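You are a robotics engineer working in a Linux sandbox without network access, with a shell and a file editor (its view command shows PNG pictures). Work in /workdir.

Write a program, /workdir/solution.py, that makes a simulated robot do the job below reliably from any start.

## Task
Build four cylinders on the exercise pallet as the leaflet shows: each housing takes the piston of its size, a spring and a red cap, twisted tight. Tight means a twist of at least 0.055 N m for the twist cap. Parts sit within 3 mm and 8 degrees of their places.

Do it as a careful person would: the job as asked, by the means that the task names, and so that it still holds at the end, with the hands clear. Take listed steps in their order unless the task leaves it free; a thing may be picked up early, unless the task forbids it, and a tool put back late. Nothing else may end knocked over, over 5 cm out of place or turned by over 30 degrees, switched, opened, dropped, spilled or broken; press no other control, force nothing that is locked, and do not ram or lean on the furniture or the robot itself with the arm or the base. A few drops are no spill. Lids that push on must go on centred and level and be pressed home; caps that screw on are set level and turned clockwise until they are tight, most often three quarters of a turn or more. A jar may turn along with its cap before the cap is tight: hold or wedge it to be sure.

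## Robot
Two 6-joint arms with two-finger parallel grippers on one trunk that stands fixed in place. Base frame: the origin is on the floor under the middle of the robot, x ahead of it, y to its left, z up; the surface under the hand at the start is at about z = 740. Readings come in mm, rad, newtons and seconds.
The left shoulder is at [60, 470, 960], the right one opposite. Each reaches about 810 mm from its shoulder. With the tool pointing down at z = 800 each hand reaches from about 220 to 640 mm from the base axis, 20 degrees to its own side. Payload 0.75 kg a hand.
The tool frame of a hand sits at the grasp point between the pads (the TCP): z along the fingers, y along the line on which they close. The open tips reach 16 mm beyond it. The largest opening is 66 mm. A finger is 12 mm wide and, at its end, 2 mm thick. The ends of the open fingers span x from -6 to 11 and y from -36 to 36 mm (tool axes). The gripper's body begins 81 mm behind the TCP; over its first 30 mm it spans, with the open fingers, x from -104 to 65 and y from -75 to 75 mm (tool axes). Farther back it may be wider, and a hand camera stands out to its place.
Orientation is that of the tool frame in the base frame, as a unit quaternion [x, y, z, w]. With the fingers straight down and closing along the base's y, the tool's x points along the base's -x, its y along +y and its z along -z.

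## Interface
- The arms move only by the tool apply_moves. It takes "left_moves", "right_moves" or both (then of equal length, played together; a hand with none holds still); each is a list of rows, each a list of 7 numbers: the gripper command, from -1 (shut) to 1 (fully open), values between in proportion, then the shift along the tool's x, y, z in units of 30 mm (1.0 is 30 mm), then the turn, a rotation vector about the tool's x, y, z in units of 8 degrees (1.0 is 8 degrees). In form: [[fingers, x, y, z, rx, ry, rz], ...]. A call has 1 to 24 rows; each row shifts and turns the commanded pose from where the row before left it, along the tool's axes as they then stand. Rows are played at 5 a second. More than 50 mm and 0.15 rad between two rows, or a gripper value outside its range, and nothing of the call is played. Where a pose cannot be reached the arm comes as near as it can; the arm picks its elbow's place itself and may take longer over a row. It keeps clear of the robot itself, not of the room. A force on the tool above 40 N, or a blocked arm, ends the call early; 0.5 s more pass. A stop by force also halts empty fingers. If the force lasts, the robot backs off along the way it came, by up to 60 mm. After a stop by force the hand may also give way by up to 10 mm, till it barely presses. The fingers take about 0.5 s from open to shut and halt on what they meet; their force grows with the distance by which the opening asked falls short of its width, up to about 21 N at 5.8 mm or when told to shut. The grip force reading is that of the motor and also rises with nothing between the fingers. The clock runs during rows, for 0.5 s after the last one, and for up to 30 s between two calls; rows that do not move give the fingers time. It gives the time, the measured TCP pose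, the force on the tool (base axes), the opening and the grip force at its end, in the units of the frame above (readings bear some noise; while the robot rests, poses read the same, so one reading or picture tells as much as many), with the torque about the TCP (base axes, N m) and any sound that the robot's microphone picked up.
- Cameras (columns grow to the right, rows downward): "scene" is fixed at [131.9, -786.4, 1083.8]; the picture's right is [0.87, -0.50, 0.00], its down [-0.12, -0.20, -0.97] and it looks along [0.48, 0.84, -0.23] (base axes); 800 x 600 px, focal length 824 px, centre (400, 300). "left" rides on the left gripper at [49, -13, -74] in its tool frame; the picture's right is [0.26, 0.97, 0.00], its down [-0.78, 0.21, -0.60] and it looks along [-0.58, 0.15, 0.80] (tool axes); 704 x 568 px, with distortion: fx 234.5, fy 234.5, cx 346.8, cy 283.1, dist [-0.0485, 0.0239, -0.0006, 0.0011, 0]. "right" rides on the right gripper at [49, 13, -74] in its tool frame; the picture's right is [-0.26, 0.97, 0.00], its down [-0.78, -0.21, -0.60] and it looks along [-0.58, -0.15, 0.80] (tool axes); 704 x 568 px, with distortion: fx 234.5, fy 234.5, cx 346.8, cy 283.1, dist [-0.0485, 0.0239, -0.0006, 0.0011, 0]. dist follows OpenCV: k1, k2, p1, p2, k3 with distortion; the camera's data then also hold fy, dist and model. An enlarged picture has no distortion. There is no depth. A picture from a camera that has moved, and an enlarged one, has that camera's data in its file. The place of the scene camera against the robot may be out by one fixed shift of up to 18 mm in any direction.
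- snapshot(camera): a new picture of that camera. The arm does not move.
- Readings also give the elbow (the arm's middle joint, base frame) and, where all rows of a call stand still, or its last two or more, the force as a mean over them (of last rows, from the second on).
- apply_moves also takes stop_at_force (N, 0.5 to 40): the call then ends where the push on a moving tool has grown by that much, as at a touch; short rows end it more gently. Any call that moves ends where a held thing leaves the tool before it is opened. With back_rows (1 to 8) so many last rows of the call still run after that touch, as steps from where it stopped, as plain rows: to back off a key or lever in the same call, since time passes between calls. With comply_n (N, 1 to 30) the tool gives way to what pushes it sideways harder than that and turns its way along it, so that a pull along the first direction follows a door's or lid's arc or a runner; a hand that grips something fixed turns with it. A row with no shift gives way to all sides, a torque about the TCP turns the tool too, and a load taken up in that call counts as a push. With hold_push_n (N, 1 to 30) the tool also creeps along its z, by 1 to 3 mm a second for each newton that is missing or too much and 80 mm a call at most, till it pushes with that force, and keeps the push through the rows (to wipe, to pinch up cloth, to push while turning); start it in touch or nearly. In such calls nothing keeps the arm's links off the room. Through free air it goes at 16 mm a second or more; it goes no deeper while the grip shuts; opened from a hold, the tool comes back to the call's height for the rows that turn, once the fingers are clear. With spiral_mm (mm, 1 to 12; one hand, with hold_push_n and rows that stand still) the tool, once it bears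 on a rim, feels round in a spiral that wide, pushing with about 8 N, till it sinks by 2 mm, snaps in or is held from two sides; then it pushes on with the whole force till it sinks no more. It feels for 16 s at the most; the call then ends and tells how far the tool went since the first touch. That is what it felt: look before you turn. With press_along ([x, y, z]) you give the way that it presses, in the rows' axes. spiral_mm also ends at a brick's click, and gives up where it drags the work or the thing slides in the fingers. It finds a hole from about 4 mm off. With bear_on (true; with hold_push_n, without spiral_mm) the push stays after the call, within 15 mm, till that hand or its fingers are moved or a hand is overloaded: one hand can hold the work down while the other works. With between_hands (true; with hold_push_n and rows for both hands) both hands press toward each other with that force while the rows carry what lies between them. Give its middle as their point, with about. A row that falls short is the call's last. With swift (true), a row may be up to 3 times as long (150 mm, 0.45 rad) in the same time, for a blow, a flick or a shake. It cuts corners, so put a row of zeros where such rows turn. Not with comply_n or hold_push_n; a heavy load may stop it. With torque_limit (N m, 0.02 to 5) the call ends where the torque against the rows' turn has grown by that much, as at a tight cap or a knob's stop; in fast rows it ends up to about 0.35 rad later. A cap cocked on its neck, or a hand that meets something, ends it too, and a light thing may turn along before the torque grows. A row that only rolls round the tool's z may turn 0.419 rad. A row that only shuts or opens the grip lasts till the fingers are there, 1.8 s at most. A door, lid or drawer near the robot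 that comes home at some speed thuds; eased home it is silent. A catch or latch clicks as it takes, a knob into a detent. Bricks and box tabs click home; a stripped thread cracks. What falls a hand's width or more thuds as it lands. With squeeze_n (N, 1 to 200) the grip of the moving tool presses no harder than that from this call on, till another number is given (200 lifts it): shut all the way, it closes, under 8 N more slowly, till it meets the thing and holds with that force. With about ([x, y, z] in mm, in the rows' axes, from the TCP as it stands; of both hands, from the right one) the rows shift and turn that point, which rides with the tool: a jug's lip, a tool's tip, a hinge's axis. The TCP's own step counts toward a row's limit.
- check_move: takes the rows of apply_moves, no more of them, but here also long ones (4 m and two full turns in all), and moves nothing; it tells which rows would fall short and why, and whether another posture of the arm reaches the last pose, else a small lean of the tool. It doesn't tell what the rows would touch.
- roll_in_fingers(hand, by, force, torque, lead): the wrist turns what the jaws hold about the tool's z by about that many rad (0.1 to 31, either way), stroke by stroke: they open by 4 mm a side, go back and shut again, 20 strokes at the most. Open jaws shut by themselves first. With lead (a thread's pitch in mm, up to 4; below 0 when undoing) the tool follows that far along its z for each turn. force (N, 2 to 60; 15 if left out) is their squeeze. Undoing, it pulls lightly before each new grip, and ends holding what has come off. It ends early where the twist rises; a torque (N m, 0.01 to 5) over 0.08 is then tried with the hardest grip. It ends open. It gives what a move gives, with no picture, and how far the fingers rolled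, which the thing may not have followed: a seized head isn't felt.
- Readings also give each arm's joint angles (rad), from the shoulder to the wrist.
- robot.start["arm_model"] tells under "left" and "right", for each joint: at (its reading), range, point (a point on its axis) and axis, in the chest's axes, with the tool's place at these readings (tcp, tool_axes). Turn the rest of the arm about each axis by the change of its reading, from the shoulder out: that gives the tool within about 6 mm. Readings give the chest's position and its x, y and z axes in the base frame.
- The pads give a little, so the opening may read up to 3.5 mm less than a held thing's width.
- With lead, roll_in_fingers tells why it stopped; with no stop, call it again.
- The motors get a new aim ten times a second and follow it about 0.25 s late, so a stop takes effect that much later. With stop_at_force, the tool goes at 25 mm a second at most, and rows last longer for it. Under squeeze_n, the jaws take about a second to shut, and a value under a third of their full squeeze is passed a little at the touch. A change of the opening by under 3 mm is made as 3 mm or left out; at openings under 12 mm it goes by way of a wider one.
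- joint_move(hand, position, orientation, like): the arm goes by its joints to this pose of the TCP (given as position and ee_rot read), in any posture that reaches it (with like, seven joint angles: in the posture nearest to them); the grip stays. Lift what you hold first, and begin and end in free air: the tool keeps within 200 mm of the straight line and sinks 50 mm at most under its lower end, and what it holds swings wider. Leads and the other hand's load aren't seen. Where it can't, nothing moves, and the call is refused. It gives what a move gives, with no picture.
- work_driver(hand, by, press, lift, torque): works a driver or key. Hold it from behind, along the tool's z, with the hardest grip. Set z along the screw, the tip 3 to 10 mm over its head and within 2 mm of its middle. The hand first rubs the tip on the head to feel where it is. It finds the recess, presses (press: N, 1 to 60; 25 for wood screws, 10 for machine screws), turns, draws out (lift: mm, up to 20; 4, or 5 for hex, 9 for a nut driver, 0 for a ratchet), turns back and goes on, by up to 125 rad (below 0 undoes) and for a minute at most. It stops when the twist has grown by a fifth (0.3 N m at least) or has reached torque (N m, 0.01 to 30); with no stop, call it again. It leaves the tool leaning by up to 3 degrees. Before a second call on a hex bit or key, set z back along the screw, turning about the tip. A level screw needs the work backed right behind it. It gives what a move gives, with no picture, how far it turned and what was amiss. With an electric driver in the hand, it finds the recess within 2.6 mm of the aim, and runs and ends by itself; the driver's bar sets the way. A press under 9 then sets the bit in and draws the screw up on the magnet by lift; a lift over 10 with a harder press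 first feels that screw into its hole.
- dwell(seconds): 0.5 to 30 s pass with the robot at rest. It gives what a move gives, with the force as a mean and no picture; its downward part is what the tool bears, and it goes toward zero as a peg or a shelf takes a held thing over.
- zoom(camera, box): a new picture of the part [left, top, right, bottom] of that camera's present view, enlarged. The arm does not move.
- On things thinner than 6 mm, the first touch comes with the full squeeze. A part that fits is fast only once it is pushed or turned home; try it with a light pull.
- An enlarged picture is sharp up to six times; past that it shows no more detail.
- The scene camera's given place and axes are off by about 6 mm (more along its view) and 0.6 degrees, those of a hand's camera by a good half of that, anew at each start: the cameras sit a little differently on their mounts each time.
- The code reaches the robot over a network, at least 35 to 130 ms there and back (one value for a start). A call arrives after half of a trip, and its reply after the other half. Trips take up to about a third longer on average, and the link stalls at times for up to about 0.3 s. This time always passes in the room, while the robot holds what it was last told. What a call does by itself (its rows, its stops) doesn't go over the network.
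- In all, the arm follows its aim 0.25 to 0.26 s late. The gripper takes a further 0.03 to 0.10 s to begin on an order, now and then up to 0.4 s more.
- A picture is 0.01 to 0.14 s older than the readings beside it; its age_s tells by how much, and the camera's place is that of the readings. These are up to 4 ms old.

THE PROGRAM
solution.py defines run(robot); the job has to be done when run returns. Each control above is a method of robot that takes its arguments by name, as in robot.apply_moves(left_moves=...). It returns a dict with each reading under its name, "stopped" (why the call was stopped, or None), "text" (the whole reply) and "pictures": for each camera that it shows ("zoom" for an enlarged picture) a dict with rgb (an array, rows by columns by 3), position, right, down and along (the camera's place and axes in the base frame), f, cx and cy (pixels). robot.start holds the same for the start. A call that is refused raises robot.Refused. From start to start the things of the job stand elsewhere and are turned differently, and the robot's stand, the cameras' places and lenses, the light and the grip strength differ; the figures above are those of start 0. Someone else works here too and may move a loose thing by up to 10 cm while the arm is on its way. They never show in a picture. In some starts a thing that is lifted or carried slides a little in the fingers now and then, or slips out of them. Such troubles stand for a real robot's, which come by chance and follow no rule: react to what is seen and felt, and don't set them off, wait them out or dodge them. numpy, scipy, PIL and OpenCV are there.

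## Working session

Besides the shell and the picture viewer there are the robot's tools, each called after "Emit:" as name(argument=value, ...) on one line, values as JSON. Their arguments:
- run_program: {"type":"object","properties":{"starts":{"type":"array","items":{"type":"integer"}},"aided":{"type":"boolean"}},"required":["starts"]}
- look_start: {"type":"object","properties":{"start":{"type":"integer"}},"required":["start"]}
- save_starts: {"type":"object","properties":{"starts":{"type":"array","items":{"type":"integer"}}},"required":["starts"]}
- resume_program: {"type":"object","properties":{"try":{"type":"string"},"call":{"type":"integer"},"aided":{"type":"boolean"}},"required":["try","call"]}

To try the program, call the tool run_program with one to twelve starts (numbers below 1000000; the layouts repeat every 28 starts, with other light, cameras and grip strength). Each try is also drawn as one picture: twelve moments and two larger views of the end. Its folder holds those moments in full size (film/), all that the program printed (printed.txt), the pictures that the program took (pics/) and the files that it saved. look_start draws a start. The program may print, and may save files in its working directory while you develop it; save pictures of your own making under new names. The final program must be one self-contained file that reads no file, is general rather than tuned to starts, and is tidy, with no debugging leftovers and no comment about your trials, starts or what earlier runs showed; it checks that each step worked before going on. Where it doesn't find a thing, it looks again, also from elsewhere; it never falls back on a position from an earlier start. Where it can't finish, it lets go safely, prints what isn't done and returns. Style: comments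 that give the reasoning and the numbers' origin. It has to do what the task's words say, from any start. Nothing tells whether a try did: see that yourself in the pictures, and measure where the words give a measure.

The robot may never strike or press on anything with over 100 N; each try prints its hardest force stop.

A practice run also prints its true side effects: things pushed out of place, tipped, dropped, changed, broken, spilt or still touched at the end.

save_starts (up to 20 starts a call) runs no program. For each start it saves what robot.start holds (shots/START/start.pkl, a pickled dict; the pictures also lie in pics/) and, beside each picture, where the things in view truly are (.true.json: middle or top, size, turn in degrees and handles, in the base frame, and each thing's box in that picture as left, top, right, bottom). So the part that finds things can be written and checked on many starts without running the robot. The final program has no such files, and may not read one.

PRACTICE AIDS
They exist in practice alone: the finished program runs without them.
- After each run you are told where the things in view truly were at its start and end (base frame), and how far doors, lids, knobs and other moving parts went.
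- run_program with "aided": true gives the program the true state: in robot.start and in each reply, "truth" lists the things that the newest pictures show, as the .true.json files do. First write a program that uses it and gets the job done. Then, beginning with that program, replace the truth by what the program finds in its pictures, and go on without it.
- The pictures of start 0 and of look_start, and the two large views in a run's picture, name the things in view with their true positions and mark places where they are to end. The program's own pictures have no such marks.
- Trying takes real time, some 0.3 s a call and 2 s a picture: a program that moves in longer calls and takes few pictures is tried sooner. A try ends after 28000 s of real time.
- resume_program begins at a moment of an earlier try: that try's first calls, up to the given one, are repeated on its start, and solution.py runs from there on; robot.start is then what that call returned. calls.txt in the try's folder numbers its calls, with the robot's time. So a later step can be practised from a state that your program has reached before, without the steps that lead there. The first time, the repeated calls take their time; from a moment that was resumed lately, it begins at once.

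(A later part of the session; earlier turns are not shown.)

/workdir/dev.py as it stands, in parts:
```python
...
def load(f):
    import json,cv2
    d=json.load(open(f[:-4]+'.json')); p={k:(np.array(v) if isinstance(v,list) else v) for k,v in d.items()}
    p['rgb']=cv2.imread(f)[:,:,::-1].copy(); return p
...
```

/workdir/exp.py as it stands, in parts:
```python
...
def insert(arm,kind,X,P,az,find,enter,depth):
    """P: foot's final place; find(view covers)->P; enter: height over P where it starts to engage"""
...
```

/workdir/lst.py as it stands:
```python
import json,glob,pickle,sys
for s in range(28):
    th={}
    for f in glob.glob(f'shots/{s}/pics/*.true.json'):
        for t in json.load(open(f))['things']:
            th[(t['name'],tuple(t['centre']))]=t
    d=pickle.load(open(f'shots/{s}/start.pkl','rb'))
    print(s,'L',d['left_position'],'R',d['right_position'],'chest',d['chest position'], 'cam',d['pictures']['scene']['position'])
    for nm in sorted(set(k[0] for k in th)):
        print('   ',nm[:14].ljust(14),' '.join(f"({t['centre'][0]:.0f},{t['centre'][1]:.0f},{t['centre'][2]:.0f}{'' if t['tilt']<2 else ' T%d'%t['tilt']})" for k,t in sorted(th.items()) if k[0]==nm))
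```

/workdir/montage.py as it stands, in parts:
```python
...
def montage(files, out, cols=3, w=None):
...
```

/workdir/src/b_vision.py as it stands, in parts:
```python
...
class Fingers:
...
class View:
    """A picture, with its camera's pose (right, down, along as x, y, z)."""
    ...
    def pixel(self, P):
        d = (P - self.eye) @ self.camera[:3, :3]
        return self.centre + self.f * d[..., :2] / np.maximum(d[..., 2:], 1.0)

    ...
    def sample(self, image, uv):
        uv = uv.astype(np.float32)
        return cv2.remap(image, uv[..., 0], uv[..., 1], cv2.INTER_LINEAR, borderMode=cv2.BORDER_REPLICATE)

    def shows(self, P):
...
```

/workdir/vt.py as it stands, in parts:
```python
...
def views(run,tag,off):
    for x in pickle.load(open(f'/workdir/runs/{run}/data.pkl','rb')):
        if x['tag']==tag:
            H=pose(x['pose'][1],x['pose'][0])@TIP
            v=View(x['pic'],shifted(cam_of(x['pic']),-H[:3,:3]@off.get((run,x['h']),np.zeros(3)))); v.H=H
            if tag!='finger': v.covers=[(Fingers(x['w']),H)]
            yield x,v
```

```bash
cd /workdir && cat src/c_parts.py src/d_arm.py src/e_room.py
```

```text
from b_vision import *  # DEV
# ---------------------------------------------------------------- the things
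# All sizes are in mm and were measured by fitting outlines to enlarged pictures.

TABLE, BOARD, PLATE, POCKET = 740.0, 748.0, 792.7, 3.85
POCKETS = {"far left": (56, 34.1), "far right": (56, -34.1), "near left": (-56, 34.1), "near right": (-56, -34.1)}


class Pallet:
    """The top plate, seen from its middle: pockets, centre hole, outline, label."""
    freedom = 6

    def __init__(self):
        E = [ring(2.75, 0, 1, step=0.7)]
        for c in POCKETS.values():
            E += [ring(21.75, 0, -1, c), ring(20.7, 0, 1, c)]
        L, W, cut = 83.1, 57.2, 11
        C = [(L, W - cut, 0), (L - cut, W, 0), (cut - L, W, 0), (-L, W - cut, 0)]
        C += [(-x, -y, 0) for x, y, _ in C]
        E += [stroke(a, b, step=2.5) for a, b in zip(C, C[1:] + C[:1])]
        C = np.array([(-22.65, -57.1, 0), (28, -57.1, 0), (28, -41.1, 0), (-22.65, -41.1, 0)])
        E += [stroke(a, b, np.cross(UP, unit(b - a))) for a, b in zip(C, np.roll(C, -1, 0))]
        self.top = np.concatenate(E)
        self.floors = [(ring(20.6, -POCKET, 0, c), c) for c in POCKETS.values()]

    def edges(self, eye):
        E = [self.top]
        for F, c in self.floors:
            d = eye - F[:, :3]
            E.append(F[norm(F[:, :2] - d[:, :2] * F[:, 2:3] / d[:, 2:] - c, axis=1) < 20.2])
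        return np.concatenate(E)


def housing_shape(bore):
    return Turned([(17.35, 20, 0.65, 24.15), (17.35, 19.4, 0, 25), (bore, 12.3, 0, 24), (0, 20, 0.65, 4)],
                  [(20, 0.65, 0), (20, 24.15, 0), (19.4, 25, 0), (17.35, 25, 1), (12.3, 24, -1), (bore, 24, 1)],
                  [(20, 0.65, 24.15)], 1.5)


def piston_shape(r):
    return Turned([(0, r, 0.5, 3.95), (0, 4.27, 0, 23.8), (0, 3.7, 0, 24.4)],
                  [(r, 0.5, 0), (r, 3.95, 0), (4.27, 23.8, 0), (1.9, 24.4, 1), (4.27, 3.95, 0)],
                  [(r, 0.5, 3.95), (4.27, 3.95, 23.8)], 0.9)


PALLET = Pallet()
SHAPES = {"wide housing": housing_shape(10.8), "narrow housing": housing_shape(8.5),
          "wide piston": piston_shape(9.75), "narrow piston": piston_shape(7.8),
          "spring": Coil(6.55, 0.45, 17.45, 5.47, 0.72, 0.8),
          "cap": Turned([(4.9, 20, 4.4, 7.2), (5.2, 19.2, 4.4, 8), (4.9, 14, 0, 7.2)],
                        [(20, 4.4, 0), (20, 7.2, 0), (4.9, 7.4, 1)], [(20, 4.4, 7.2)], 1.5)}


def tipped(T, mid, tilts):
    """T, tipped about its point mid by each (degrees, number of directions)."""
    return [turned(T, rot(T[:3, :3] @ level(2 * np.pi * k / n) * t * DEG), apply(T, mid))
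            for t, n in tilts for k in range(n)]
from c_parts import *  # DEV
# ---------------------------------------------------------------- the arms
# Lengths as robot.start["arm_model"] gives them. All six joints are counted
# here alike for both arms: three about z, three about y.

SHOULDER = {"left": np.array([60.0, 470, 960]), "right": np.array([60.0, -470, 960])}
UPPER, FORE, WRIST = np.array([59.55, 0, 300]), 300.0, 199.7
TIP = pose(p=(2.5, 0, 16))  # the hand's frame in the tool's
# The joints' ranges, less the ends where the elbow or the wrist is straight.
LOW = np.array([-3.0, -1.75, 0.48, -3.0, 0.25, -3.0])
HIGH = np.array([3.0, 1.18, 3.0, 3.0, 2.15, 3.0])
# A joint moves only once its aim leads it by its band of friction (rad), and
# bears a load by leading further (N m per rad). Both are from the readings.
BAND = np.array([2.0, 17, 10.5, 3.5, 3.5, 3.5]) / 1000
STIFFNESS = np.array([67.0, 235, 270, 15, 122, 10])


def about_y(a):
    return np.array([[np.cos(a), 0, np.sin(a)], [0, 1, 0], [-np.sin(a), 0, np.cos(a)]])


def about_z(a):
    return np.array([[np.cos(a), -np.sin(a), 0], [np.sin(a), np.cos(a), 0], [0, 0, 1]])


def forward(side, q):
    A = about_z(q[0]) @ about_y(q[1])
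    B = A @ about_y(q[2])
    R = B @ about_z(q[3]) @ about_y(q[4]) @ about_z(q[5])
    return pose(R, SHOULDER[side] + A @ UPPER + B[:, 2] * FORE + R[:, 2] * WRIST)


def inverse(side, T):
    """The joints for a pose of the tool; out of reach, the elbow is straight."""
    w = T[:3, 3] - T[:3, 2] * WRIST - SHOULDER[side]
    upper, kink = norm(UPPER), np.arctan2(UPPER[0], UPPER[2])
    bend = np.arccos(np.clip((w @ w - upper ** 2 - FORE ** 2) / (2 * upper * FORE), -1, 1))
    az = np.arctan2(w[1], w[0])
    lift = np.arctan2(np.hypot(*w[:2]), w[2]) - np.arctan2(FORE * np.sin(bend), upper + FORE * np.cos(bend))
    M = (about_z(az) @ about_y(lift + bend)).T @ T[:3, :3]
    return np.array([az, lift - kink, bend + kink, np.arctan2(M[1, 2], M[0, 2]),
                     np.arccos(np.clip(M[2, 2], -1, 1)), np.arctan2(M[2, 1], -M[2, 0])])


def leaning(az, lean, roll=0.0):
    """Axes of a hand that points down, leaning toward az, its camera below."""
    return about_z(az) @ about_y(np.pi - lean) @ about_z(roll)


def camera_of(picture):
    axes = np.c_[picture["right"], picture["down"], picture["along"]]
    return pose(Rotation.from_matrix(axes).as_matrix(), picture["position"])


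class Interrupted(Exception):
    """A move was stopped by force, or the held part left the fingers."""


class Arm:
    def __init__(self, robot, side):
        self.robot, self.side = robot, side
        self.errors = np.zeros(12)  # joint offsets, turn of the camera, shift of the shoulder
        self.read(robot.start)
        self.lens = {k: v for k, v in robot.start["pictures"][side].items() if k != "rgb"}
        self.size = np.array(robot.start["pictures"][side]["rgb"].shape[1::-1], float)
        self.read_mount = inv(forward(side, self.q)) @ camera_of(self.lens)
        self.given_mount = inv(TIP) @ self.read_mount
        self.aim, self.opening = forward(side, self.q), 66.0
        self.sag = np.array([0, -0.012, 0, 0, -0.002, 0])  # the middle of each band, learnt as it goes
        self.way = np.zeros(6)  # the way each joint last moved
        self.home = pose(leaning(0, 0), [330, 0.7 * SHOULDER[side][1], 900])

    def read(self, reply):
        s = -1 if self.side == "left" else 1
        q = np.array(reply[self.side + "_joint angles"])[[0, 1, 3, 4, 5, 6]] * [s, 1, 1, s, 1, s]
        self.q = np.round(q / 0.0015) * 0.0015  # the encoders' step
        self.width = reply[self.side + "_width"]
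        self.reply = reply

    def hand_at(self, q, errors=None):
        e = self.errors if errors is None else errors
        return shifted(forward(self.side, q + e[:6]), e[9:]) @ TIP

    def mount(self, errors=None):
        return pose(rot((self.errors if errors is None else errors)[6:9])) @ self.given_mount

    @property
    def hand(self):
        return self.hand_at(self.q)

    def joints(self, H):
        return inverse(self.side, shifted(H @ inv(TIP), -self.errors[9:])) - self.errors[:6]

    def reaches(self, H):
        q = self.joints(H)
        return (q > LOW).all() and (q < HIGH).all()

    def bearing(self, p):
        """The azimuth of a point, seen from the shoulder."""
        return np.arctan2(p[1] - SHOULDER[self.side][1], p[0] - SHOULDER[self.side][0])

    def slant(self, p, outward=0.6):
        """A way down to p, per mm of height, on which waist, shoulder and elbow
        all keep moving, so that none rests somewhere within its band."""
        return outward * (level(self.bearing(p)) + level(self.bearing(p) + np.pi / 2) / 3) - UP

    def play(self, aims, **options):
        """Send the tool's commanded pose through these poses, a row to each."""
        rows = []
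        for T in aims:
            d, a = apart(self.aim, T)
            n = int(max(d / 48, a / 0.14)) + 1  # a row's limits are 50 mm and 0.15 rad
            for P in [between(self.aim, T, (k + 1) / n) for k in range(n)]:
                step = inv(self.aim) @ P
                row = self.opening / 33 - 1, *step[:3, 3] / 30, *rotvec(step[:3, :3]) / (8 * DEG)
                rows.append([float(x) for x in row])
                self.aim = P
        for k in range(0, len(rows), 24):
            self.read(self.robot.apply_moves(**{self.side + "_moves": rows[k:k + 24]}, **options))
            if self.reply["stopped"]:  # the commanded pose is then the measured one
                self.aim, self.way = forward(self.side, self.q), np.zeros(6)
                raise Interrupted(self.reply["stopped"])

    def follow(self, path):
        """Lead the joints along a path of readings."""
        aims, last = [], self.q
        for q in path:
            moving = abs(q - last) > 0.0009
            self.way = np.where(moving, np.sign(q - last), self.way)
            last = np.where(moving, q, last)
            aims.append(forward(self.side, q + self.sag + self.way * BAND))
        self.play(aims + aims[-1:])
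        if abs(path[-1] - self.q).max() > 0.035: note("LAG", self.side, (path[-1] - self.q) * 1e3, self.q)  # DEV
        self.sag += 0.15 * np.clip(path[-1] - self.q, -0.02, 0.02)

    def arc(self, q0, q1):
        """Joints on the way from q0 to q1, easing in and out at 5 rows a second."""
        d, a = apart(self.hand_at(q0), self.hand_at(q1))
        n = int(max(d / 30, a / 0.09, abs(q1 - q0).max() / 0.12)) + 2
        return [q0 + (q1 - q0) * t for t in (1 - np.cos(np.linspace(0, np.pi, n + 1)[1:])) / 2]

    def line(self, A, B, step):
        """Joints on the straight way from A to B, step mm apart."""
        d, a = apart(A, B)
        n = int(max(d / step, a / 0.06)) + 1
        return [self.joints(between(A, B, (k + 1) / n)) for k in range(n)]

    def glide(self, H, step=6.0):
        self.follow(self.line(self.hand, H, step))

    def shift(self, d, step=3.0):
        """Shift the command alone: the wrist's aims then pick up no noise."""
        n = int(norm(d) / step) + 1
        self.play([shifted(self.aim, np.multiply(d, (k + 1) / n)) for k in range(n)])

    def home_in(self, p, way, sideways, height, tries=6):
        """Bring the hand, now 10 to 15 mm short of p, down the way to it. A
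        small step would leave some joints stuck and jerk others, so after a
        miss the command backs off by 30 mm and comes down again, corrected."""
        ends = [self.aim[:3, 3] + p - self.hand[:3, 3]]
        for k in range(tries):
            end = pose(self.aim[:3, :3], np.mean(ends[-2:] if k > 1 else ends[-1:], 0))
            self.play([shifted(end, -way * h) for h in (30, 30, 22, 15, 9, 4.5, 1.5, 0)[0 if k else 4:]])
            miss = self.hand[:3, 3] - p
            if norm(miss[:2]) < sideways and abs(miss[2]) < height:
                note("    home", k + 1, miss)  # DEV
                return True
            ends.append(end[:3, 3] - miss)
        note("    home FAILED", miss)  # DEV
        return False

    def bearing_down(self, H, force, onward=None):
        """The aim at which the hand stands at H and presses straight down with
        this force, its joints on the point of moving toward the pose onward."""
        q = self.joints(H)
        lever = np.array([H[2, 3] - self.hand_at(q + 1e-4 * e)[2, 3] for e in np.eye(6)]) * 10  # in m
        way = 0 if onward is None else np.clip((self.joints(onward) - q) / 0.002, -1, 1)
        return forward(self.side, q + self.sag + way * np.minimum(BAND, 0.008) + force * lever / STIFFNESS)

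    def fingers(self, opening, squeeze=200):
        self.opening = min(opening, 66.0)
        self.play([self.aim] * 3, squeeze_n=squeeze)

    def look(self, point=None, half=None):
        """A picture; given a point, enlarged to half mm on each side of it."""
        if point is None:
            picture = self.robot.snapshot(camera=self.side)["pictures"][self.side]
        else:
            L = self.lens
            d = apply(inv(self.hand @ self.mount()), point)
            across = unit(np.cross([0, 1, 0], d))
            rim = [d + s * half * v for v in (across, unit(np.cross(d, across))) for s in (1, -1)]
            K = np.array([[L["f"], 0, L["cx"]], [0, L["fy"], L["cy"]], [0, 0, 1]])
            uv = cv2.projectPoints(np.array(rim), np.zeros(3), np.zeros(3), K, np.array(L["dist"]))[0][:, 0]
            box = self.size * np.clip((np.ptp(uv, axis=0) / self.size).max(), 1 / 6, 0.99)  # sharp up to six times
            corner = np.clip((uv.min(0) + uv.max(0) - box) / 2, 0, self.size - box - 0.01)
            picture = self.robot.zoom(camera=self.side, box=[float(x) for x in (*corner, *corner + box)])["pictures"]["zoom"]
        # The joints creep; the picture tells where they were when it was taken.
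        self.q = inverse(self.side, camera_of(picture) @ inv(self.read_mount))
        view = View(picture, self.hand @ self.mount())
        view.covers = [(Fingers(self.width), self.hand)]
        return view
from d_arm import *  # DEV
# ---------------------------------------------------------------- keeping clear


def hand_points(width):
    """Points on the hand's skin. Past the fingers, the sizes are those given
    for the gripper's body and seen in the scene camera's pictures."""
    P = [c for s in (1, -1) for d in (3, 6, 10, 15, 22, 30, 45, 60) for c in finger_corners(s, width, d)[4:]]
    P += [[x, s * (width / 2 + y), 0] for x in (-5, 0, 5) for y in (0.1, 1.7) for s in (1, -1)]
    for xs, half, zs in (((33, 62.5), 29, (-76, -104)),  # the camera
                         ((-30, 25), 75, (-97, -127)),  # the rails
                         ((-106.5, -70), 25, (-122, -165)),  # the bracket across from the camera
                         ((-35, 35), 35, (-170, -250))):  # the wrist
        P += itertools.product(xs, np.linspace(-half, half, 5), zs)
    return np.array(P, float)


def outside(flat, height):
    """The distance from a prism, given those from its wall and from its ends."""
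    return np.hypot(np.maximum(flat, 0), np.maximum(height, 0)) + np.minimum(np.maximum(flat, height), 0)


def distance_from(part, P):
    Q = apply(inv(part.pose), P)
    r = np.hypot(Q[:, 0], Q[:, 1])
    return np.min([outside(r - R, np.maximum(z0 - Q[:, 2], Q[:, 2] - z1)) for R, z0, z1 in part.hull], 0)


class Room:
    """What the hands must keep clear of."""

    def __init__(self):
        self.pallet = None
        self.parts = []
        self.low = []  # (tree of ground points, height): the board and clutter round the part at hand

    def clearance(self, P, spare=()):
        """The least distance of these points from all but the spared parts."""
        gaps = [P[:, 2] - TABLE]
        Q = apply(inv(self.pallet), P)
        gaps += [outside((abs(Q[:, :2]) - half).max(1), P[:, 2] - top) for half, top in HOLDER]
        # The leaflet's foot is 190 mm or more behind the pallet's middle; it leans back by 30 degrees.
        gaps.append((190 - Q[:, 0]) * np.cos(30 * DEG) + (P[:, 2] - TABLE) * np.sin(30 * DEG))
        near = P[P[:, 2] < PLATE + 70]
        if len(near):
            gaps += [distance_from(part, near) for part in self.parts if part not in spare
                     and norm(near[:, :2] - part.middle[:2], axis=1).min() < 70]
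            gaps += [outside(tree.query(near[:, :2], distance_upper_bound=30)[0].clip(0, 30) - 1, near[:, 2] - top)
                     for tree, top in self.low]
        return min(g.min() for g in gaps)

    def covers(self, spare=()):
        """The things that may hide others in a picture."""
        things = [(part.shape, part.pose) for part in self.parts if part not in spare]
        return things + [(solid, self.pallet) for solid in HOLDER_SOLIDS]
```

```bash
cd /workdir && cat exp.py && cat solution.py && cat montage.py
```

```text
# dev harness for experiments
import sys; sys.path.insert(0,'/workdir/src'); sys.path.insert(0,'/workdir')
import pickle,time,os,glob,json
from d_arm import *
np.set_printoptions(precision=2,suppress=True,linewidth=170)
class Counted:
    def __init__(s,robot,n=0): s.__dict__.update(r=robot,n=n,start=robot.start,Refused=robot.Refused)
    def __getattr__(s,name):
        if name.startswith('__'): raise AttributeError(name)
        def f(**k):
            s.n+=1; return getattr(s.r,name)(**k)
        return f
    def __getstate__(s): return {'n':s.n}
    def __setstate__(s,d): s.__dict__.update(d)
def checkpoint(name,rb,state):
    pickle.dump((rb,state),open(f'ck_{name}.pkl','wb')); print('CHECKPOINT',name,rb.n)
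def restore(robot,path):
    rb,state=pickle.load(open('/workdir/runs/'+path,'rb')); rb.__dict__.update(r=robot,start=robot.start,Refused=robot.Refused); return rb,state
def start_no(): return int(os.getcwd().split('start')[-1].split('_')[0])
def truth0(s):
    th={}
    for f in glob.glob(f'/workdir/shots/{s%28}/pics/*.true.json'):
        for t in json.load(open(f))['things']: th[(t['name'],tuple(t['centre']))]=t
    return [th[k] for k in sorted(th)]
def az_to(arm,p): d=np.asarray(p)[:2]-SHOULDER[arm.side][:2]; return np.arctan2(d[1],d[0])
N=[0]
def show(v,items,name):
    im=v.rgb[:,:,::-1].copy()
    for S,T in items:
        for u in v.outline(S,T)[1][::2]: cv2.circle(im,tuple(np.round(u*16).astype(int)),14,(255,0,255),-1,cv2.LINE_AA,4)
    N[0]+=1; cv2.imwrite(f'x{N[0]:02d}_{name}.jpg',im)
def cal_fingers(arm):
    offs=[]
    for w in (20,40):
        arm.fingers(w); H=arm.hand; v=arm.look(H[:3,3],52); v.covers=[]
        sc,T=v.find(Fingers(arm.width),v.at_depths([H],[0,0,0],np.arange(-12,13,2)),15,.4)
        o=(inv(H)@T)[:3,3]; print('fingers',arm.side,'%.2f'%sc,o); offs.append(o)
    arm.given_mount=shifted(arm.given_mount,-np.mean(offs,0))
def solve(arms,obs,pal):
    def res(p):
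        P=pose(about_z(p[26]),[p[24],p[25],PLATE]); out=[]
        for side,q,X in obs:
            a=arms[side]; e=p[:12] if side=='left' else p[12:24]; H=a.hand_at(q,e); T=H@a.mount(e)@X
            out+=[H[:3,3]-apply(P@inv(T),H[:3,3]),rotvec(T[:3,:3]@P[:3,:3].T)/DEG*2.5]
        prior=np.r_[[1.5*DEG]*3,[3*DEG]*3,[.5*DEG]*3,[1.5]*3]
        return np.r_[np.concatenate(out),.5*p[:12]/prior,.5*p[12:24]/prior]
    p=np.r_[arms['left'].errors,arms['right'].errors,pal[:2,3],np.arctan2(pal[1,0],pal[0,0])]
    s=least_squares(res,p,loss='soft_l1',x_scale='jac')
    arms['left'].errors,arms['right'].errors=s.x[:12],s.x[12:24]
    print('solve',len(obs),'rms %.2f'%np.sqrt(np.mean(s.fun[:-24]**2)),s.fun[-30:-24],s.x[24:26],'%.2f'%(s.x[26]/DEG))
    return pose(about_z(s.x[26]),[s.x[24],s.x[25],PLATE])
def see_pallet(arm,pal,rough,covers=()):
    v=arm.look(pal[:3,3],100); v.covers+=list(covers)
    if rough:
        G=[T for y in (-6,-3,0,3,6) for dz in (-9,0,9) for T in tipped(shifted(pal@pose(about_z(y*DEG)),UP*dz),[0,0,0],[(0,1),(4,3)])]
        sc,T=v.find(PALLET,G,55,1.5,keep=8)
    else: sc,T=v.find(PALLET,[pal],15,1.0)
    return sc,T,v
def calibrate(arms,pal):
    obs=[]
    for arm in arms.values():
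        s=1 if arm.side=='left' else -1
        home=pose(leaning(0,0),[330,330*s,900])
        arm.sweep(home); cal_fingers(arm); arm.fingers(66)
        for k,(daz,lean,roll,h) in enumerate([(0,25,0,90),(30,42,0,60),(-30,42,0,60),(0,25,35,70),(0,25,-35,70)]):
            R=leaning(az_to(arm,pal[:3,3])+daz*DEG,lean*DEG,roll*DEG)
            H=pose(R,pal[:3,3]-R@[15,0,h/np.cos(lean*DEG)])
            if not arm.reaches(H): print('unreach',arm.joints(H)); continue
            arm.sweep(H); sc,T,v=see_pallet(arm,pal,k<2)
            print(arm.side,'pallet %.2f'%sc,T[:3,3],rotvec(T[:3,:3])/DEG,'miss',arm.hand[:3,3]-H[:3,3],'sag',arm.sag*1e3)
            if sc>.55: obs.append((arm.side,v.q,inv(v.camera)@T)); pal=solve(arms,obs,pal)
        arm.sweep(home); print('errors',arm.errors[:9]/DEG,arm.errors[9:])
    return pal,obs

GRAIN={'housing':1.0,'piston':.7,'spring':.5,'cap':1.0}
def see(arm,kind,T,reach=12,tilts=((0,1),),depths=(-6,0,6),covers=(),tag='',half=None,v=None):
    S=SHAPES[kind]; mid=[0,0,S.height/2]
    if v is None: v=arm.look(apply(T,mid),half or S.radius+reach+6); v.covers+=list(covers)
    G=tipped(T,mid,tilts)
    if kind=='spring': G=[g@pose(about_z(a)) for g in G for a in np.arange(6)*np.pi/3]
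    sc,X=v.find(S,v.at_depths(G,mid,depths),reach,GRAIN[kind.split()[-1]])
    print('  see',tag,kind,'%.2f'%sc,X[:3,3],'d',X[:3,3]-T[:3,3],'axis',X[:2,2]/DEG); show(v,[(S,X)],tag)
    return sc,X,v
def rep(arm,tag,H=None):
    r=arm.reply; s=arm.side
    print(tag,'#%d'%arm.robot.n,'hand',arm.hand[:3,3],'' if H is None else 'miss %s %s'%(arm.hand[:3,3]-H[:3,3],rotvec(arm.hand[:3,:3]@H[:3,:3].T)/DEG),'F',r[s+'_force'],'T',r[s+'_ft_torque'],'w',r[s+'_width'],r[s+'_gripper_force'],r.get('sound',''))
def least_lean(arm,p,lo=10):
    for l in range(lo,60):
        if all(arm.reaches(pose(leaning(az_to(arm,p),l*DEG),np.asarray(p)+UP*dz)) for dz in (-3,30)): return l*DEG
SAG=np.array([0,-15,0,0,-2,0])/1e3
def slant(arm,p,ro=.6,la=.2):
    az=az_to(arm,p); return -UP+ro*level(az)+la*level(az+np.pi/2)
def go(arm,H,how='glide',step=6,**k):
    arm.sag=SAG.copy()
    return arm.sweep(H) if how=='sweep' else arm.glide(H,step,**k)
def to(arm,p,step=3): arm.shift(p-arm.hand[:3,3],step)
def pick(arm,kind,c,h,opening,lean,squeeze=200,deep=2):
    S=SHAPES[kind]; T=pose(p=np.array(c)-UP*S.height/2); R=leaning(az_to(arm,c),lean); d=slant(arm,c)
    def grasp(T,back): return pose(R,apply(T,[0,0,h])+R[:,2]*deep-d*back)
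    arm.opening=opening
    go(arm,shifted(grasp(T,45),UP*30),'sweep'); go(arm,grasp(T,40))
    sc,T,v=see(arm,kind,T,25,((0,1),(5,3)),(-14,-7,0,7,14),tag='pre')
    to(arm,grasp(T,18)[:3,3],5); sc,T,v=see(arm,kind,T,8,tag='near')
    H=grasp(T,0); to(arm,grasp(T,7)[:3,3]); to(arm,H[:3,3]); rep(arm,'at',H)
    for k in range(3):
        if norm(arm.hand[:3,3]-H[:3,3])>1.2: to(arm,H[:3,3]); rep(arm,'again',H)
    arm.fingers(0,squeeze); rep(arm,'shut',H); X=inv(arm.hand)@T
    go(arm,shifted(arm.hand,UP*30),step=5); rep(arm,'lifted')
    sc,T,v=see(arm,kind,arm.hand@X,8,((0,1),(8,4)),tag='held'); X=inv(v.hand)@T; print('  in hand',X[:3,3])
    return X
def insert(arm,kind,X,P,az,find,enter,depth):
    """P: foot's final place; find(view covers)->P; enter: height over P where it starts to engage"""
    S=SHAPES[kind]; d=slant(arm,P)
    go(arm,shifted(hand_for(arm,X,P+UP*enter-d*40,az),UP*10),'sweep'); go(arm,hand_for(arm,X,P+UP*enter-d*28,az))
    to(arm,hand_for(arm,X,P+UP*enter-d*12,az)[:3,3],4)
    def measure(tag):
        nonlocal X,P
        v=arm.look(apply(arm.hand@X,[0,0,0]),48)
        sc,T,v=see(arm,kind,v.hand@X,6,tag=tag,v=v); X=inv(v.hand)@T
        v.covers.append((S,T)); P=find(v,P); print('   off',T[:3,3]-P); return T[:3,3]-P
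    def foot(): return (arm.hand@X)[:3,3]
    measure('hover')
    arm.shift(P+UP*enter-d*6-foot()); arm.shift(P+UP*enter-d*1-foot()); 
    for k in range(4):
        off=measure('enter')
        if norm(off[:2])<.8: break
        arm.shift(np.r_[-off[:2],min(0,enter-off[2])])
    arm.shift(UP*(enter-depth-off[2])); rep(arm,'down')
    off=measure('down')
    return X,P,off
def hand_for(arm,X,p,az):
    """hand pose that holds the part upright with its foot at p, tool leaning toward az"""
    R=swing(X[:3,2],UP); z=R[:,2]; R=about_z(az-np.arctan2(z[1],z[0]))@R
    return pose(R,p-R@X[:3,3])
def home_in(arm,p,xy=1.0,z=1.0,tries=5,back=30):
    d=slant(arm,p); end=shifted(arm.aim,p-arm.hand[:3,3]); ends=[]
    for k in range(tries):
        ts=[1,1,.75,.5,.3,.15,.05,0] if k else [.3,.15,.05,0]
        arm.play([shifted(end,-d*back*t) for t in ts]); miss=arm.hand[:3,3]-p
        print('   home',k,miss)
        if norm(miss[:2])<xy and abs(miss[2])<z: return True
        ends.append(end[:3,3]-miss); end=pose(end[:3,:3],np.mean(ends[-2:],0))
    return False
def scene_zoom(rb,p,half,name):
    c=rb.start['pictures']['scene'] if 'scene' in rb.start['pictures'] else rb.snapshot(camera='scene')['pictures']['scene']
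    d=apply(inv(camera_of(c)),p); u=np.array([c['cx'],c['cy']])+c['f']*d[:2]/d[2]; h=max(half*c['f']/d[2],50)
    box=[u[0]-h*4/3,u[1]-h,u[0]+h*4/3,u[1]+h]
    pic=rb.zoom(camera='scene',box=[float(x) for x in box])['pictures']['zoom']; N[0]+=1
    cv2.imwrite(f'x{N[0]:02d}_{name}.jpg',pic['rgb'][:,:,::-1])
def raw(arm,p,half,name):
    v=arm.look(p,half); show(v,[],name); return v
def tr(arm,near,tag=''):
    r=arm.robot.snapshot(camera='scene'); out=[]
    T=r.get('truth'); 
    things=T['things'] if isinstance(T,dict) else T
    for t in things:
        if norm(np.array(t['centre'][:2])-near[:2])<25: print('      TRUE',tag,{k:v for k,v in t.items() if k not in('box','size')})
def twist(arm,c,a,step=4*DEG,**k):
    """turn the commanded pose so that the hand turns about the vertical through c"""
    n=int(abs(a)/step)+1; H=arm.hand; lead=arm.aim[:3,3]-(arm.hand@inv(TIP))[:3,3]
    q0=arm.joints(H); off=inverse(arm.side,arm.aim)-q0
    aims=[forward(arm.side,arm.joints(turned(H,about_z(a*(i+1)/n),c))+off) for i in range(n)]
    return arm.play(aims+aims[-1:],**k)
def jac(side,q,p=None):
    T=forward(side,q); J=[]; x=apply(inv(T),T[:3,3] if p is None else p)
    for i in range(6):
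        U=forward(side,q+1e-5*np.eye(6)[i]); J.append(np.r_[(apply(U,x)-apply(T,x))/1e3,rotvec(U[:3,:3]@T[:3,:3].T)]/1e-5)
    return np.array(J).T
STIFF=np.array([70,200,220,30,100,10.])
STIFF=np.array([67,235,270,15,122,10.]); SAG2=np.array([0,-8,0,0,-2,0])/1e3; BAND=np.array([2.0,8,8,3.5,3.5,3.5])/1e3
def pressed_aim(arm,H,c,F,way=0):
    q=arm.joints(H); J=jac(arm.side,q+arm.errors[:6],c)
    return forward(arm.side,q+SAG2+way*BAND+J.T@np.r_[0,0,-F,0,0,0]/STIFF)
def press(arm,c,F0,F1):
    H=arm.hand; return arm.play([pressed_aim(arm,H,c,F0+(F1-F0)*t) for t in (.25,.5,.75,1,1,1)])
def twist2(arm,c,a,F,step=4*DEG,H=None,**k):
    n=int(abs(a)/step)+1; H=arm.hand if H is None else H; P=[turned(H,about_z(a*i/n),c) for i in range(n+1)]
    aims=[pressed_aim(arm,P[i+1],c,F,np.clip((arm.joints(P[i+1])-arm.joints(P[i]))/.002,-1,1)) for i in range(n)]
    return arm.play(aims+aims[-1:]*2,**k)
def tr(arm,near,tag=''):
    r=arm.robot.snapshot(camera='scene'); T=r.get('truth'); things=T['things'] if isinstance(T,dict) else T
    D={t['name'].split()[-1]:t for t in things if norm(np.array(t['centre'][:2])-near[:2])<25}
    s=' '.join(f"{k} {t['centre'][:2]} yaw {t['yaw']} tilt {t['tilt']} z {t['foot_top_z']} |" for k,t in D.items() if k in('cap','housing'))
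    if 'cap' in D and 'housing' in D: s+=' REL %d'%((D['cap']['yaw']-D['housing']['yaw'])%360)
    print('      TRUE',tag,s)
def trs(arm,near,*names):
    r=arm.robot.snapshot(camera='scene'); T=r.get('truth'); things=T['things'] if isinstance(T,dict) else T
    D={t['name'].split()[-1]:t for t in things if norm(np.array(t['centre'][:2])-near[:2])<25}
    return ' '.join(f"{k}{np.array(t['centre'][:2],int)} t{t['tilt']} z{np.array(t['foot_top_z'],int)}" for k,t in D.items() if k in names)+(' REL %d'%((D['cap']['yaw']-D['housing']['yaw'])%360) if 'cap' in D and 'housing' in D else '')
import sys; sys.path.insert(0,'/workdir/src')
from d_arm import *
import pickle
def viewpoint(arm,p,dist,lean0=10):
    for lean in range(lean0,50,5):
        R=leaning(arm.bearing(p),lean*DEG); cam=arm.mount()[:3,3]
        H=pose(R,p-R@(cam+dist*np.array([-np.sin(7*DEG),0,np.cos(7*DEG)])))
        if arm.reaches(H): return H
def sweep(a,H): a.follow(a.arc(a.q,a.joints(H)))
def run(robot):
    out=[]
    for side in ('right','left'): 
        a=Arm(robot,side); sweep(a,a.home); out.append(a)
    views=[]
    for a in out:
        s=1 if a.side=='left' else -1
        for p in ([330,300*s],[450,35+150*s],[640,35+150*s],[640,35+290*s],[450,35+290*s],[450,35+430*s],[640,35+430*s]):
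            H=viewpoint(a,np.array([*p,750.]),240); sweep(a,H); v=a.look(); 
            views.append((a.side,p,v.rgb,v.camera,v.f,v.centre,a.hand,a.width)); print(p,a.q,H[:3,3])
        sweep(a,a.home)
    pickle.dump(views,open('views.pkl','wb'))
import sys, cv2, numpy as np
def montage(files, out, cols=3, w=None):
    ims=[cv2.imread(f) if isinstance(f,str) else f for f in files]
    if w: ims=[cv2.resize(i,(w,int(i.shape[0]*w/i.shape[1])),interpolation=cv2.INTER_AREA if w<i.shape[1] else cv2.INTER_CUBIC) for i in ims]
    H=max(i.shape[0] for i in ims); W=max(i.shape[1] for i in ims)
    rows=(len(ims)+cols-1)//cols
    M=np.zeros((rows*H,cols*W,3),np.uint8)
    for k,i in enumerate(ims):
        r,c=divmod(k,cols); M[r*H:r*H+i.shape[0],c*W:c*W+i.shape[1]]=i
    cv2.imwrite(out,M)
if __name__=='__main__':
    montage(sys.argv[4:],sys.argv[1],int(sys.argv[2]),int(sys.argv[3]) or None)
```

```bash
cd /workdir && ls runs/034_start3 && ls shots/3 shots/3/pics && cat shots/3/pics/*right.true.json | head -60 && python3 lst.py | head -40
```

```text
calls.txt
film
film.png
pics
printed.txt
solution.py
views.pkl
shots/3:
pics
start.pkl

shots/3/pics:
000_left.json
000_left.png
000_left.true.json
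000_right.json
000_right.png
000_right.true.json
000_scene.json
000_scene.png
000_scene.true.json
{"time_s": 0.0, "things": [{"name": "narrow housing", "centre": [456.0, 254.0, 758.0], "size": [40.0, 40.0, 25.0], "yaw": 127.0, "tilt": 18, "foot_top_z": [737.0, 779.0], "box": [641, 156, 728, 203]}, {"name": "narrow piston", "centre": [639.0, 257.0, 760.0], "size": [16.0, 16.0, 24.0], "yaw": -17.0, "tilt": 0, "foot_top_z": [748.0, 772.0]}, {"name": "piston spring", "centre": [673.0, -90.0, 748.0], "size": [14.0, 14.0, 17.0], "yaw": 0.0, "tilt": 0, "foot_top_z": [740.0, 757.0], "box": [401, 342, 410, 354]}, {"name": "wide housing", "centre": [601.0, 170.0, 760.0], "size": [40.0, 40.0, 25.0], "yaw": -77.0, "tilt": 0, "foot_top_z": [748.0, 773.0], "box": [549, 300, 572, 310]}, {"name": "wide piston", "centre": [438.0, 315.0, 747.0], "size": [20.0, 19.0, 24.0], "yaw": 39.0, "tilt": 105, "foot_top_z": [733.0, 762.0]}, {"name": "piston spring", "centre": [558.0, -171.0, 756.0], "size": [14.0, 14.0, 17.0], "yaw": -122.0, "tilt": 0, "foot_top_z": [748.0, 765.0], "box": [345, 312, 354, 324]}, {"name": "wide housing", "centre": [483.0, 424.0, 760.0], "size": [40.0, 40.0, 25.0], "yaw": -31.0, "tilt": 0, "foot_top_z": [748.0, 773.0]}, {"name": "wide piston", "centre": [587.0, 469.0, 748.0], "size": [20.0, 19.0, 24.0], "yaw": -35.0, "tilt": 99, "foot_top_z": [735.0, 762.0]}, {"name": "piston spring", "centre": [427.0, -280.0, 748.0], "size": [14.0, 14.0, 17.0], "yaw": -157.0, "tilt": 0, "foot_top_z": [740.0, 757.0]}, {"name": "wide housing", "centre": [604.0, 324.0, 760.0], "size": [40.0, 40.0, 25.0], "yaw": 118.0, "tilt": 0, "foot_top_z": [748.0, 773.0]}, {"name": "wide piston", "centre": [566.0, 253.0, 760.0], "size": [20.0, 19.0, 24.0], "yaw": -173.0, "tilt": 0, "foot_top_z": [748.0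, 772.0]}, {"name": "piston spring", "centre": [472.0, -233.0, 756.0], "size": [14.0, 14.0, 17.0], "yaw": -53.0, "tilt": 0, "foot_top_z": [748.0, 765.0], "box": [292, 280, 302, 293]}, {"name": "twist cap", "centre": [610.0, -126.0, 762.0], "size": [40.0, 40.0, 8.0], "yaw": -90.0, "tilt": 0, "foot_top_z": [758.0, 766.0], "box": [371, 327, 393, 344]}, {"name": "twist cap", "centre": [610.0, -195.0, 762.0], "size": [40.0, 40.0, 8.0], "yaw": -65.0, "tilt": 0, "foot_top_z": [758.0, 766.0], "box": [334, 335, 355, 351]}, {"name": "twist cap", "centre": [610.0, -265.0, 762.0], "size": [40.0, 40.0, 8.0], "yaw": -40.0, "tilt": 0, "foot_top_z": [758.0, 766.0], "box": [299, 341, 321, 357]}, {"name": "twist cap", "centre": [610.0, -335.0, 762.0], "size": [40.0, 40.0, 8.0], "yaw": -15.0, "tilt": 0, "foot_top_z": [758.0, 766.0], "box": [267, 348, 288, 362]}]}0 L [352.3, 224.6, 1066.9] R [349.7, -43.5, 977.0] chest [0.1, 0.0, 959.8] cam [ 131.9 -786.4 1083.8]
    narrow housing (678,380,757 T16)
    narrow piston  (486,362,760)
    piston spring  (407,-256,748) (513,-225,756) (562,-361,756) (691,-351,747 T90)
    twist cap      (611,-210,762) (611,-140,762) (612,-279,762) (613,-349,762)
    wide housing   (525,189,760) (556,338,760) (634,450,758 T18)
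    wide piston    (469,323,760) (480,419,760) (656,317,760)
1 L [363.1, 206.0, 1003.5] R [349.6, -48.5, 1013.5] chest [0.0, -0.0, 959.9] cam [ 239.3  236.6 1783.7]
    narrow housing (635,418,760)
    narrow piston  (485,358,760)
    piston spring  (483,-233,756) (498,-277,756) (504,-177,756) (553,-330,756)
    twist cap      (602,-132,762) (604,-201,762) (606,-271,762) (608,-341,762)
    wide housing   (483,230,760) (542,342,760) (629,190,760)
    wide piston    (454,440,755 T31) (612,284,760) (677,251,755 T28)
2 L [396.8, 238.5, 999.1] R [347.0, -61.6, 1035.8] chest [0.1, -0.0, 960.0] cam [ 176.6 -700.2 1378.5]
    narrow housing (467,232,760)
    narrow piston  (621,329,760)
    piston spring  (457,-351,756) (476,-187,756) (495,-289,756) (646,-358,756)
    twist cap      (595,-343,762) (597,-273,762) (598,-204,762) (599,-134,762)
    wide housing   (452,307,757 T16) (645,200,760) (671,272,759 T22)
    wide piston    (453,423,755 T27) (589,133,747 T104) (621,276,760)
3 L [395.5, 247.8, 1038.8] R [337.1, -101.0, 978.6] chest [0.2, -0.0, 960.0] cam [  88.7 -744.2 1143. ]
    narrow housing (456,254,758 T18)
    narrow piston  (639,257,760)
    piston spring  (427,-280,748) (472,-233,756) (558,-171,756) (673,-90,748)
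    twist cap      (610,-335,762) (610,-265,762) (610,-195,762) (610,-126,762)
    wide housing   (483,424,760) (601,170,760) (604,324,760)
    wide piston    (438,315,747 T105) (566,253,760) (587,469,748 T99)
4 L [360.5, 211.0, 1060.7] R [340.6, -86.4, 977.7] chest [-0.0, -0.0, 960.1] cam [ 263.3 -116.3 1807.9]
    exercise palle (520,35,772)
    narrow housing (455,279,758 T18)
    narrow piston  (508,368,760)
    piston spring  (434,-257,748) (495,-155,756) (498,-116,756) (504,-228,756)
    twist cap      (610,-334,762) (610,-265,762) (610,-195,762) (610,-126,762)
    wide housing   (459,399,758 T18) (609,361,760) (628,250,760)
    wide piston    (530,221,760) (663,329,760)
5 L [415.5, 308.6, 1049.9] R [349.6, -44.7, 998.7] chest [-0.1, -0.0, 959.9] cam [ 102.2 -339.7 1637.8]
    narrow housing (472,412,760)
    narrow piston  (663,258,760)
    piston spring  (479,-279,756) (483,-118,756) (519,-173,756) (559,-175,756)
```

```bash
cd /workdir && cat > t30.py <<'E'
import pickle,sys,cv2,numpy as np
from montage import montage
for s in (3,17):
    V=pickle.load(open(f'runs/034_start{s}/views.pkl','rb'))
    montage([v[2][:,:,::-1] for v in V[:7]+V[7:]],f'v/s{s}.png',5,400)
E
python3 t30.py; cat runs/034_start3/printed.txt | head -30
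```

```text
[330, -300] [ 0.5 -0.2  2.3  0.   0.9 -0.1] [ 330.1 -315.2  898.2]
[450, -115] [ 0.7  0.5  1.3  0.   1.1 -0. ] [ 452.8 -130.   898.2]
[640, -115] [ 0.5  0.9  0.6  0.   1.3 -0. ] [ 618.1 -143.6  894.5]
[640, -255] [ 0.3  0.9  0.6  0.   1.5 -0. ] [ 637.  -269.9  898.2]
[450, -255] [ 0.5  0.2  1.8  0.   1.  -0. ] [ 449.3 -270.2  898.2]
[450, -395] [ 0.2  0.1  2.   0.   0.9 -0.1] [ 444.6 -409.2  898.2]
[640, -395] [ 0.1  0.7  0.9  0.   1.3 -0. ] [ 633.7 -408.9  898.2]
[330, 300] [-0.5 -0.2  2.3 -0.   0.9  0. ] [327.1 314.7 899.5]
[450, 185] [-0.6  0.3  1.6 -0.   1.   0. ] [448.1 199.8 899.5]
[640, 185] [-0.4  0.9  0.7 -0.   1.3  0. ] [623.9 205.  898. ]
[640, 325] [-0.2  0.8  0.9 -0.   1.3  0. ] [632.6 338.  899.5]
[450, 325] [-0.3  0.1  1.9 -0.   0.9  0. ] [444.1 338.7 899.5]
[450, 465] [ 0.   0.1  2.  -0.   0.9  0. ] [439.8 476.  899.5]
[640, 465] [ 0.   0.7  1.  -0.   1.3  0. ] [629.8 475.9 899.5]
```

View /workdir/v/s3.png

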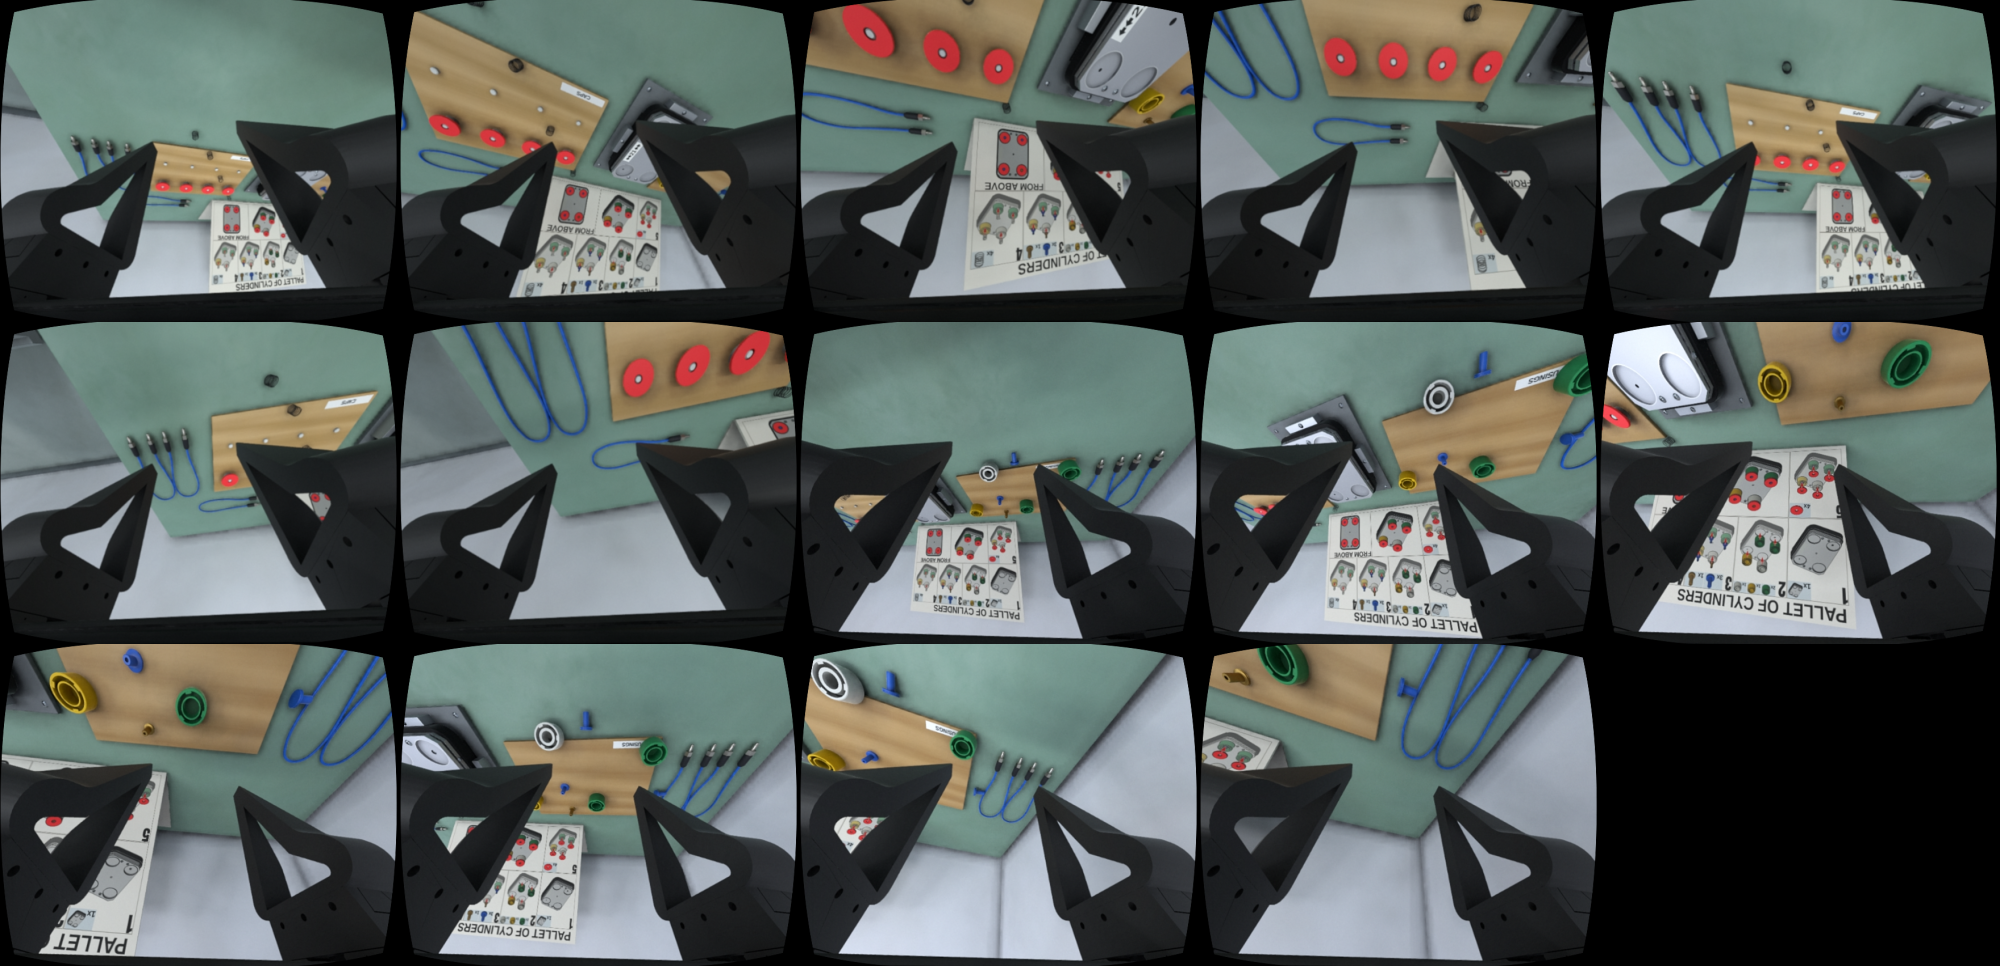

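```bash
cd /workdir && cat > t31.py <<'E'
import sys; sys.path.insert(0,'src')
from d_arm import *
import pickle
from montage import montage
def load(s):
    out=[]
    for side,p,rgb,cam,f,c,hand,w in pickle.load(open(f'runs/034_start{s}/views.pkl','rb')):
        v=View(dict(rgb=rgb,f=f,cx=c[0]+.5,cy=c[1]+.5),cam); v.covers=[(Fingers(w),hand)]; v.side=side; v.p=np.array([*p,750.]); out.append(v)
    return out
def ortho(v,p,half,z,step=1.0):
    g=np.arange(-half,half+.1,step); X,Y=np.meshgrid(p[0]-g,p[1]-g,indexing='ij')
    P=np.stack([X,Y,np.full_like(X,z)],-1)
    return P,v.sample(v.rgb,v.pixel(P)),v.shows(P.reshape(-1,3)).reshape(X.shape)
if __name__=='__main__':
    ims=[]
    for s in (3,9,5,17,20,6):
        V=load(s)
        for v in (V[0],V[7]):
            P,im,ok=ortho(v,v.p,40,740); m=np.median(im[ok],0); print(s,v.side,m,np.round(np.log(m[[0,2]]/m[1]),2))
    for s in (3,17):
        for v in load(s):
            if v.p[0]<400: continue
            P,im,ok=ortho(v,v.p,120,755); im[~ok]//=3; ims.append(im[:,:,::-1])
    montage(ims,'v/o.png',6,320)
E
python3 t31.py
```

```text
3 right [121. 152. 142.] [-0.2 -0.1]
3 left [110. 138. 131.] [-0.2 -0.1]
9 right [148. 176. 169.] [-0.2 -0. ]
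9 left [123. 171. 179.] [-0.3  0.1]
5 right [117. 147. 142.] [-0.2 -0. ]
5 left [134. 179. 178.] [-0.3 -0. ]
17 right [101. 130. 121.] [-0.2 -0.1]
17 left [108. 138. 128.] [-0.2 -0.1]
20 right [ 91. 123. 119.] [-0.3 -0. ]
20 left [ 93. 123. 115.] [-0.3 -0.1]
6 right [118. 156. 153.] [-0.3 -0. ]
6 left [124. 160. 156.] [-0.2 -0. ]
```

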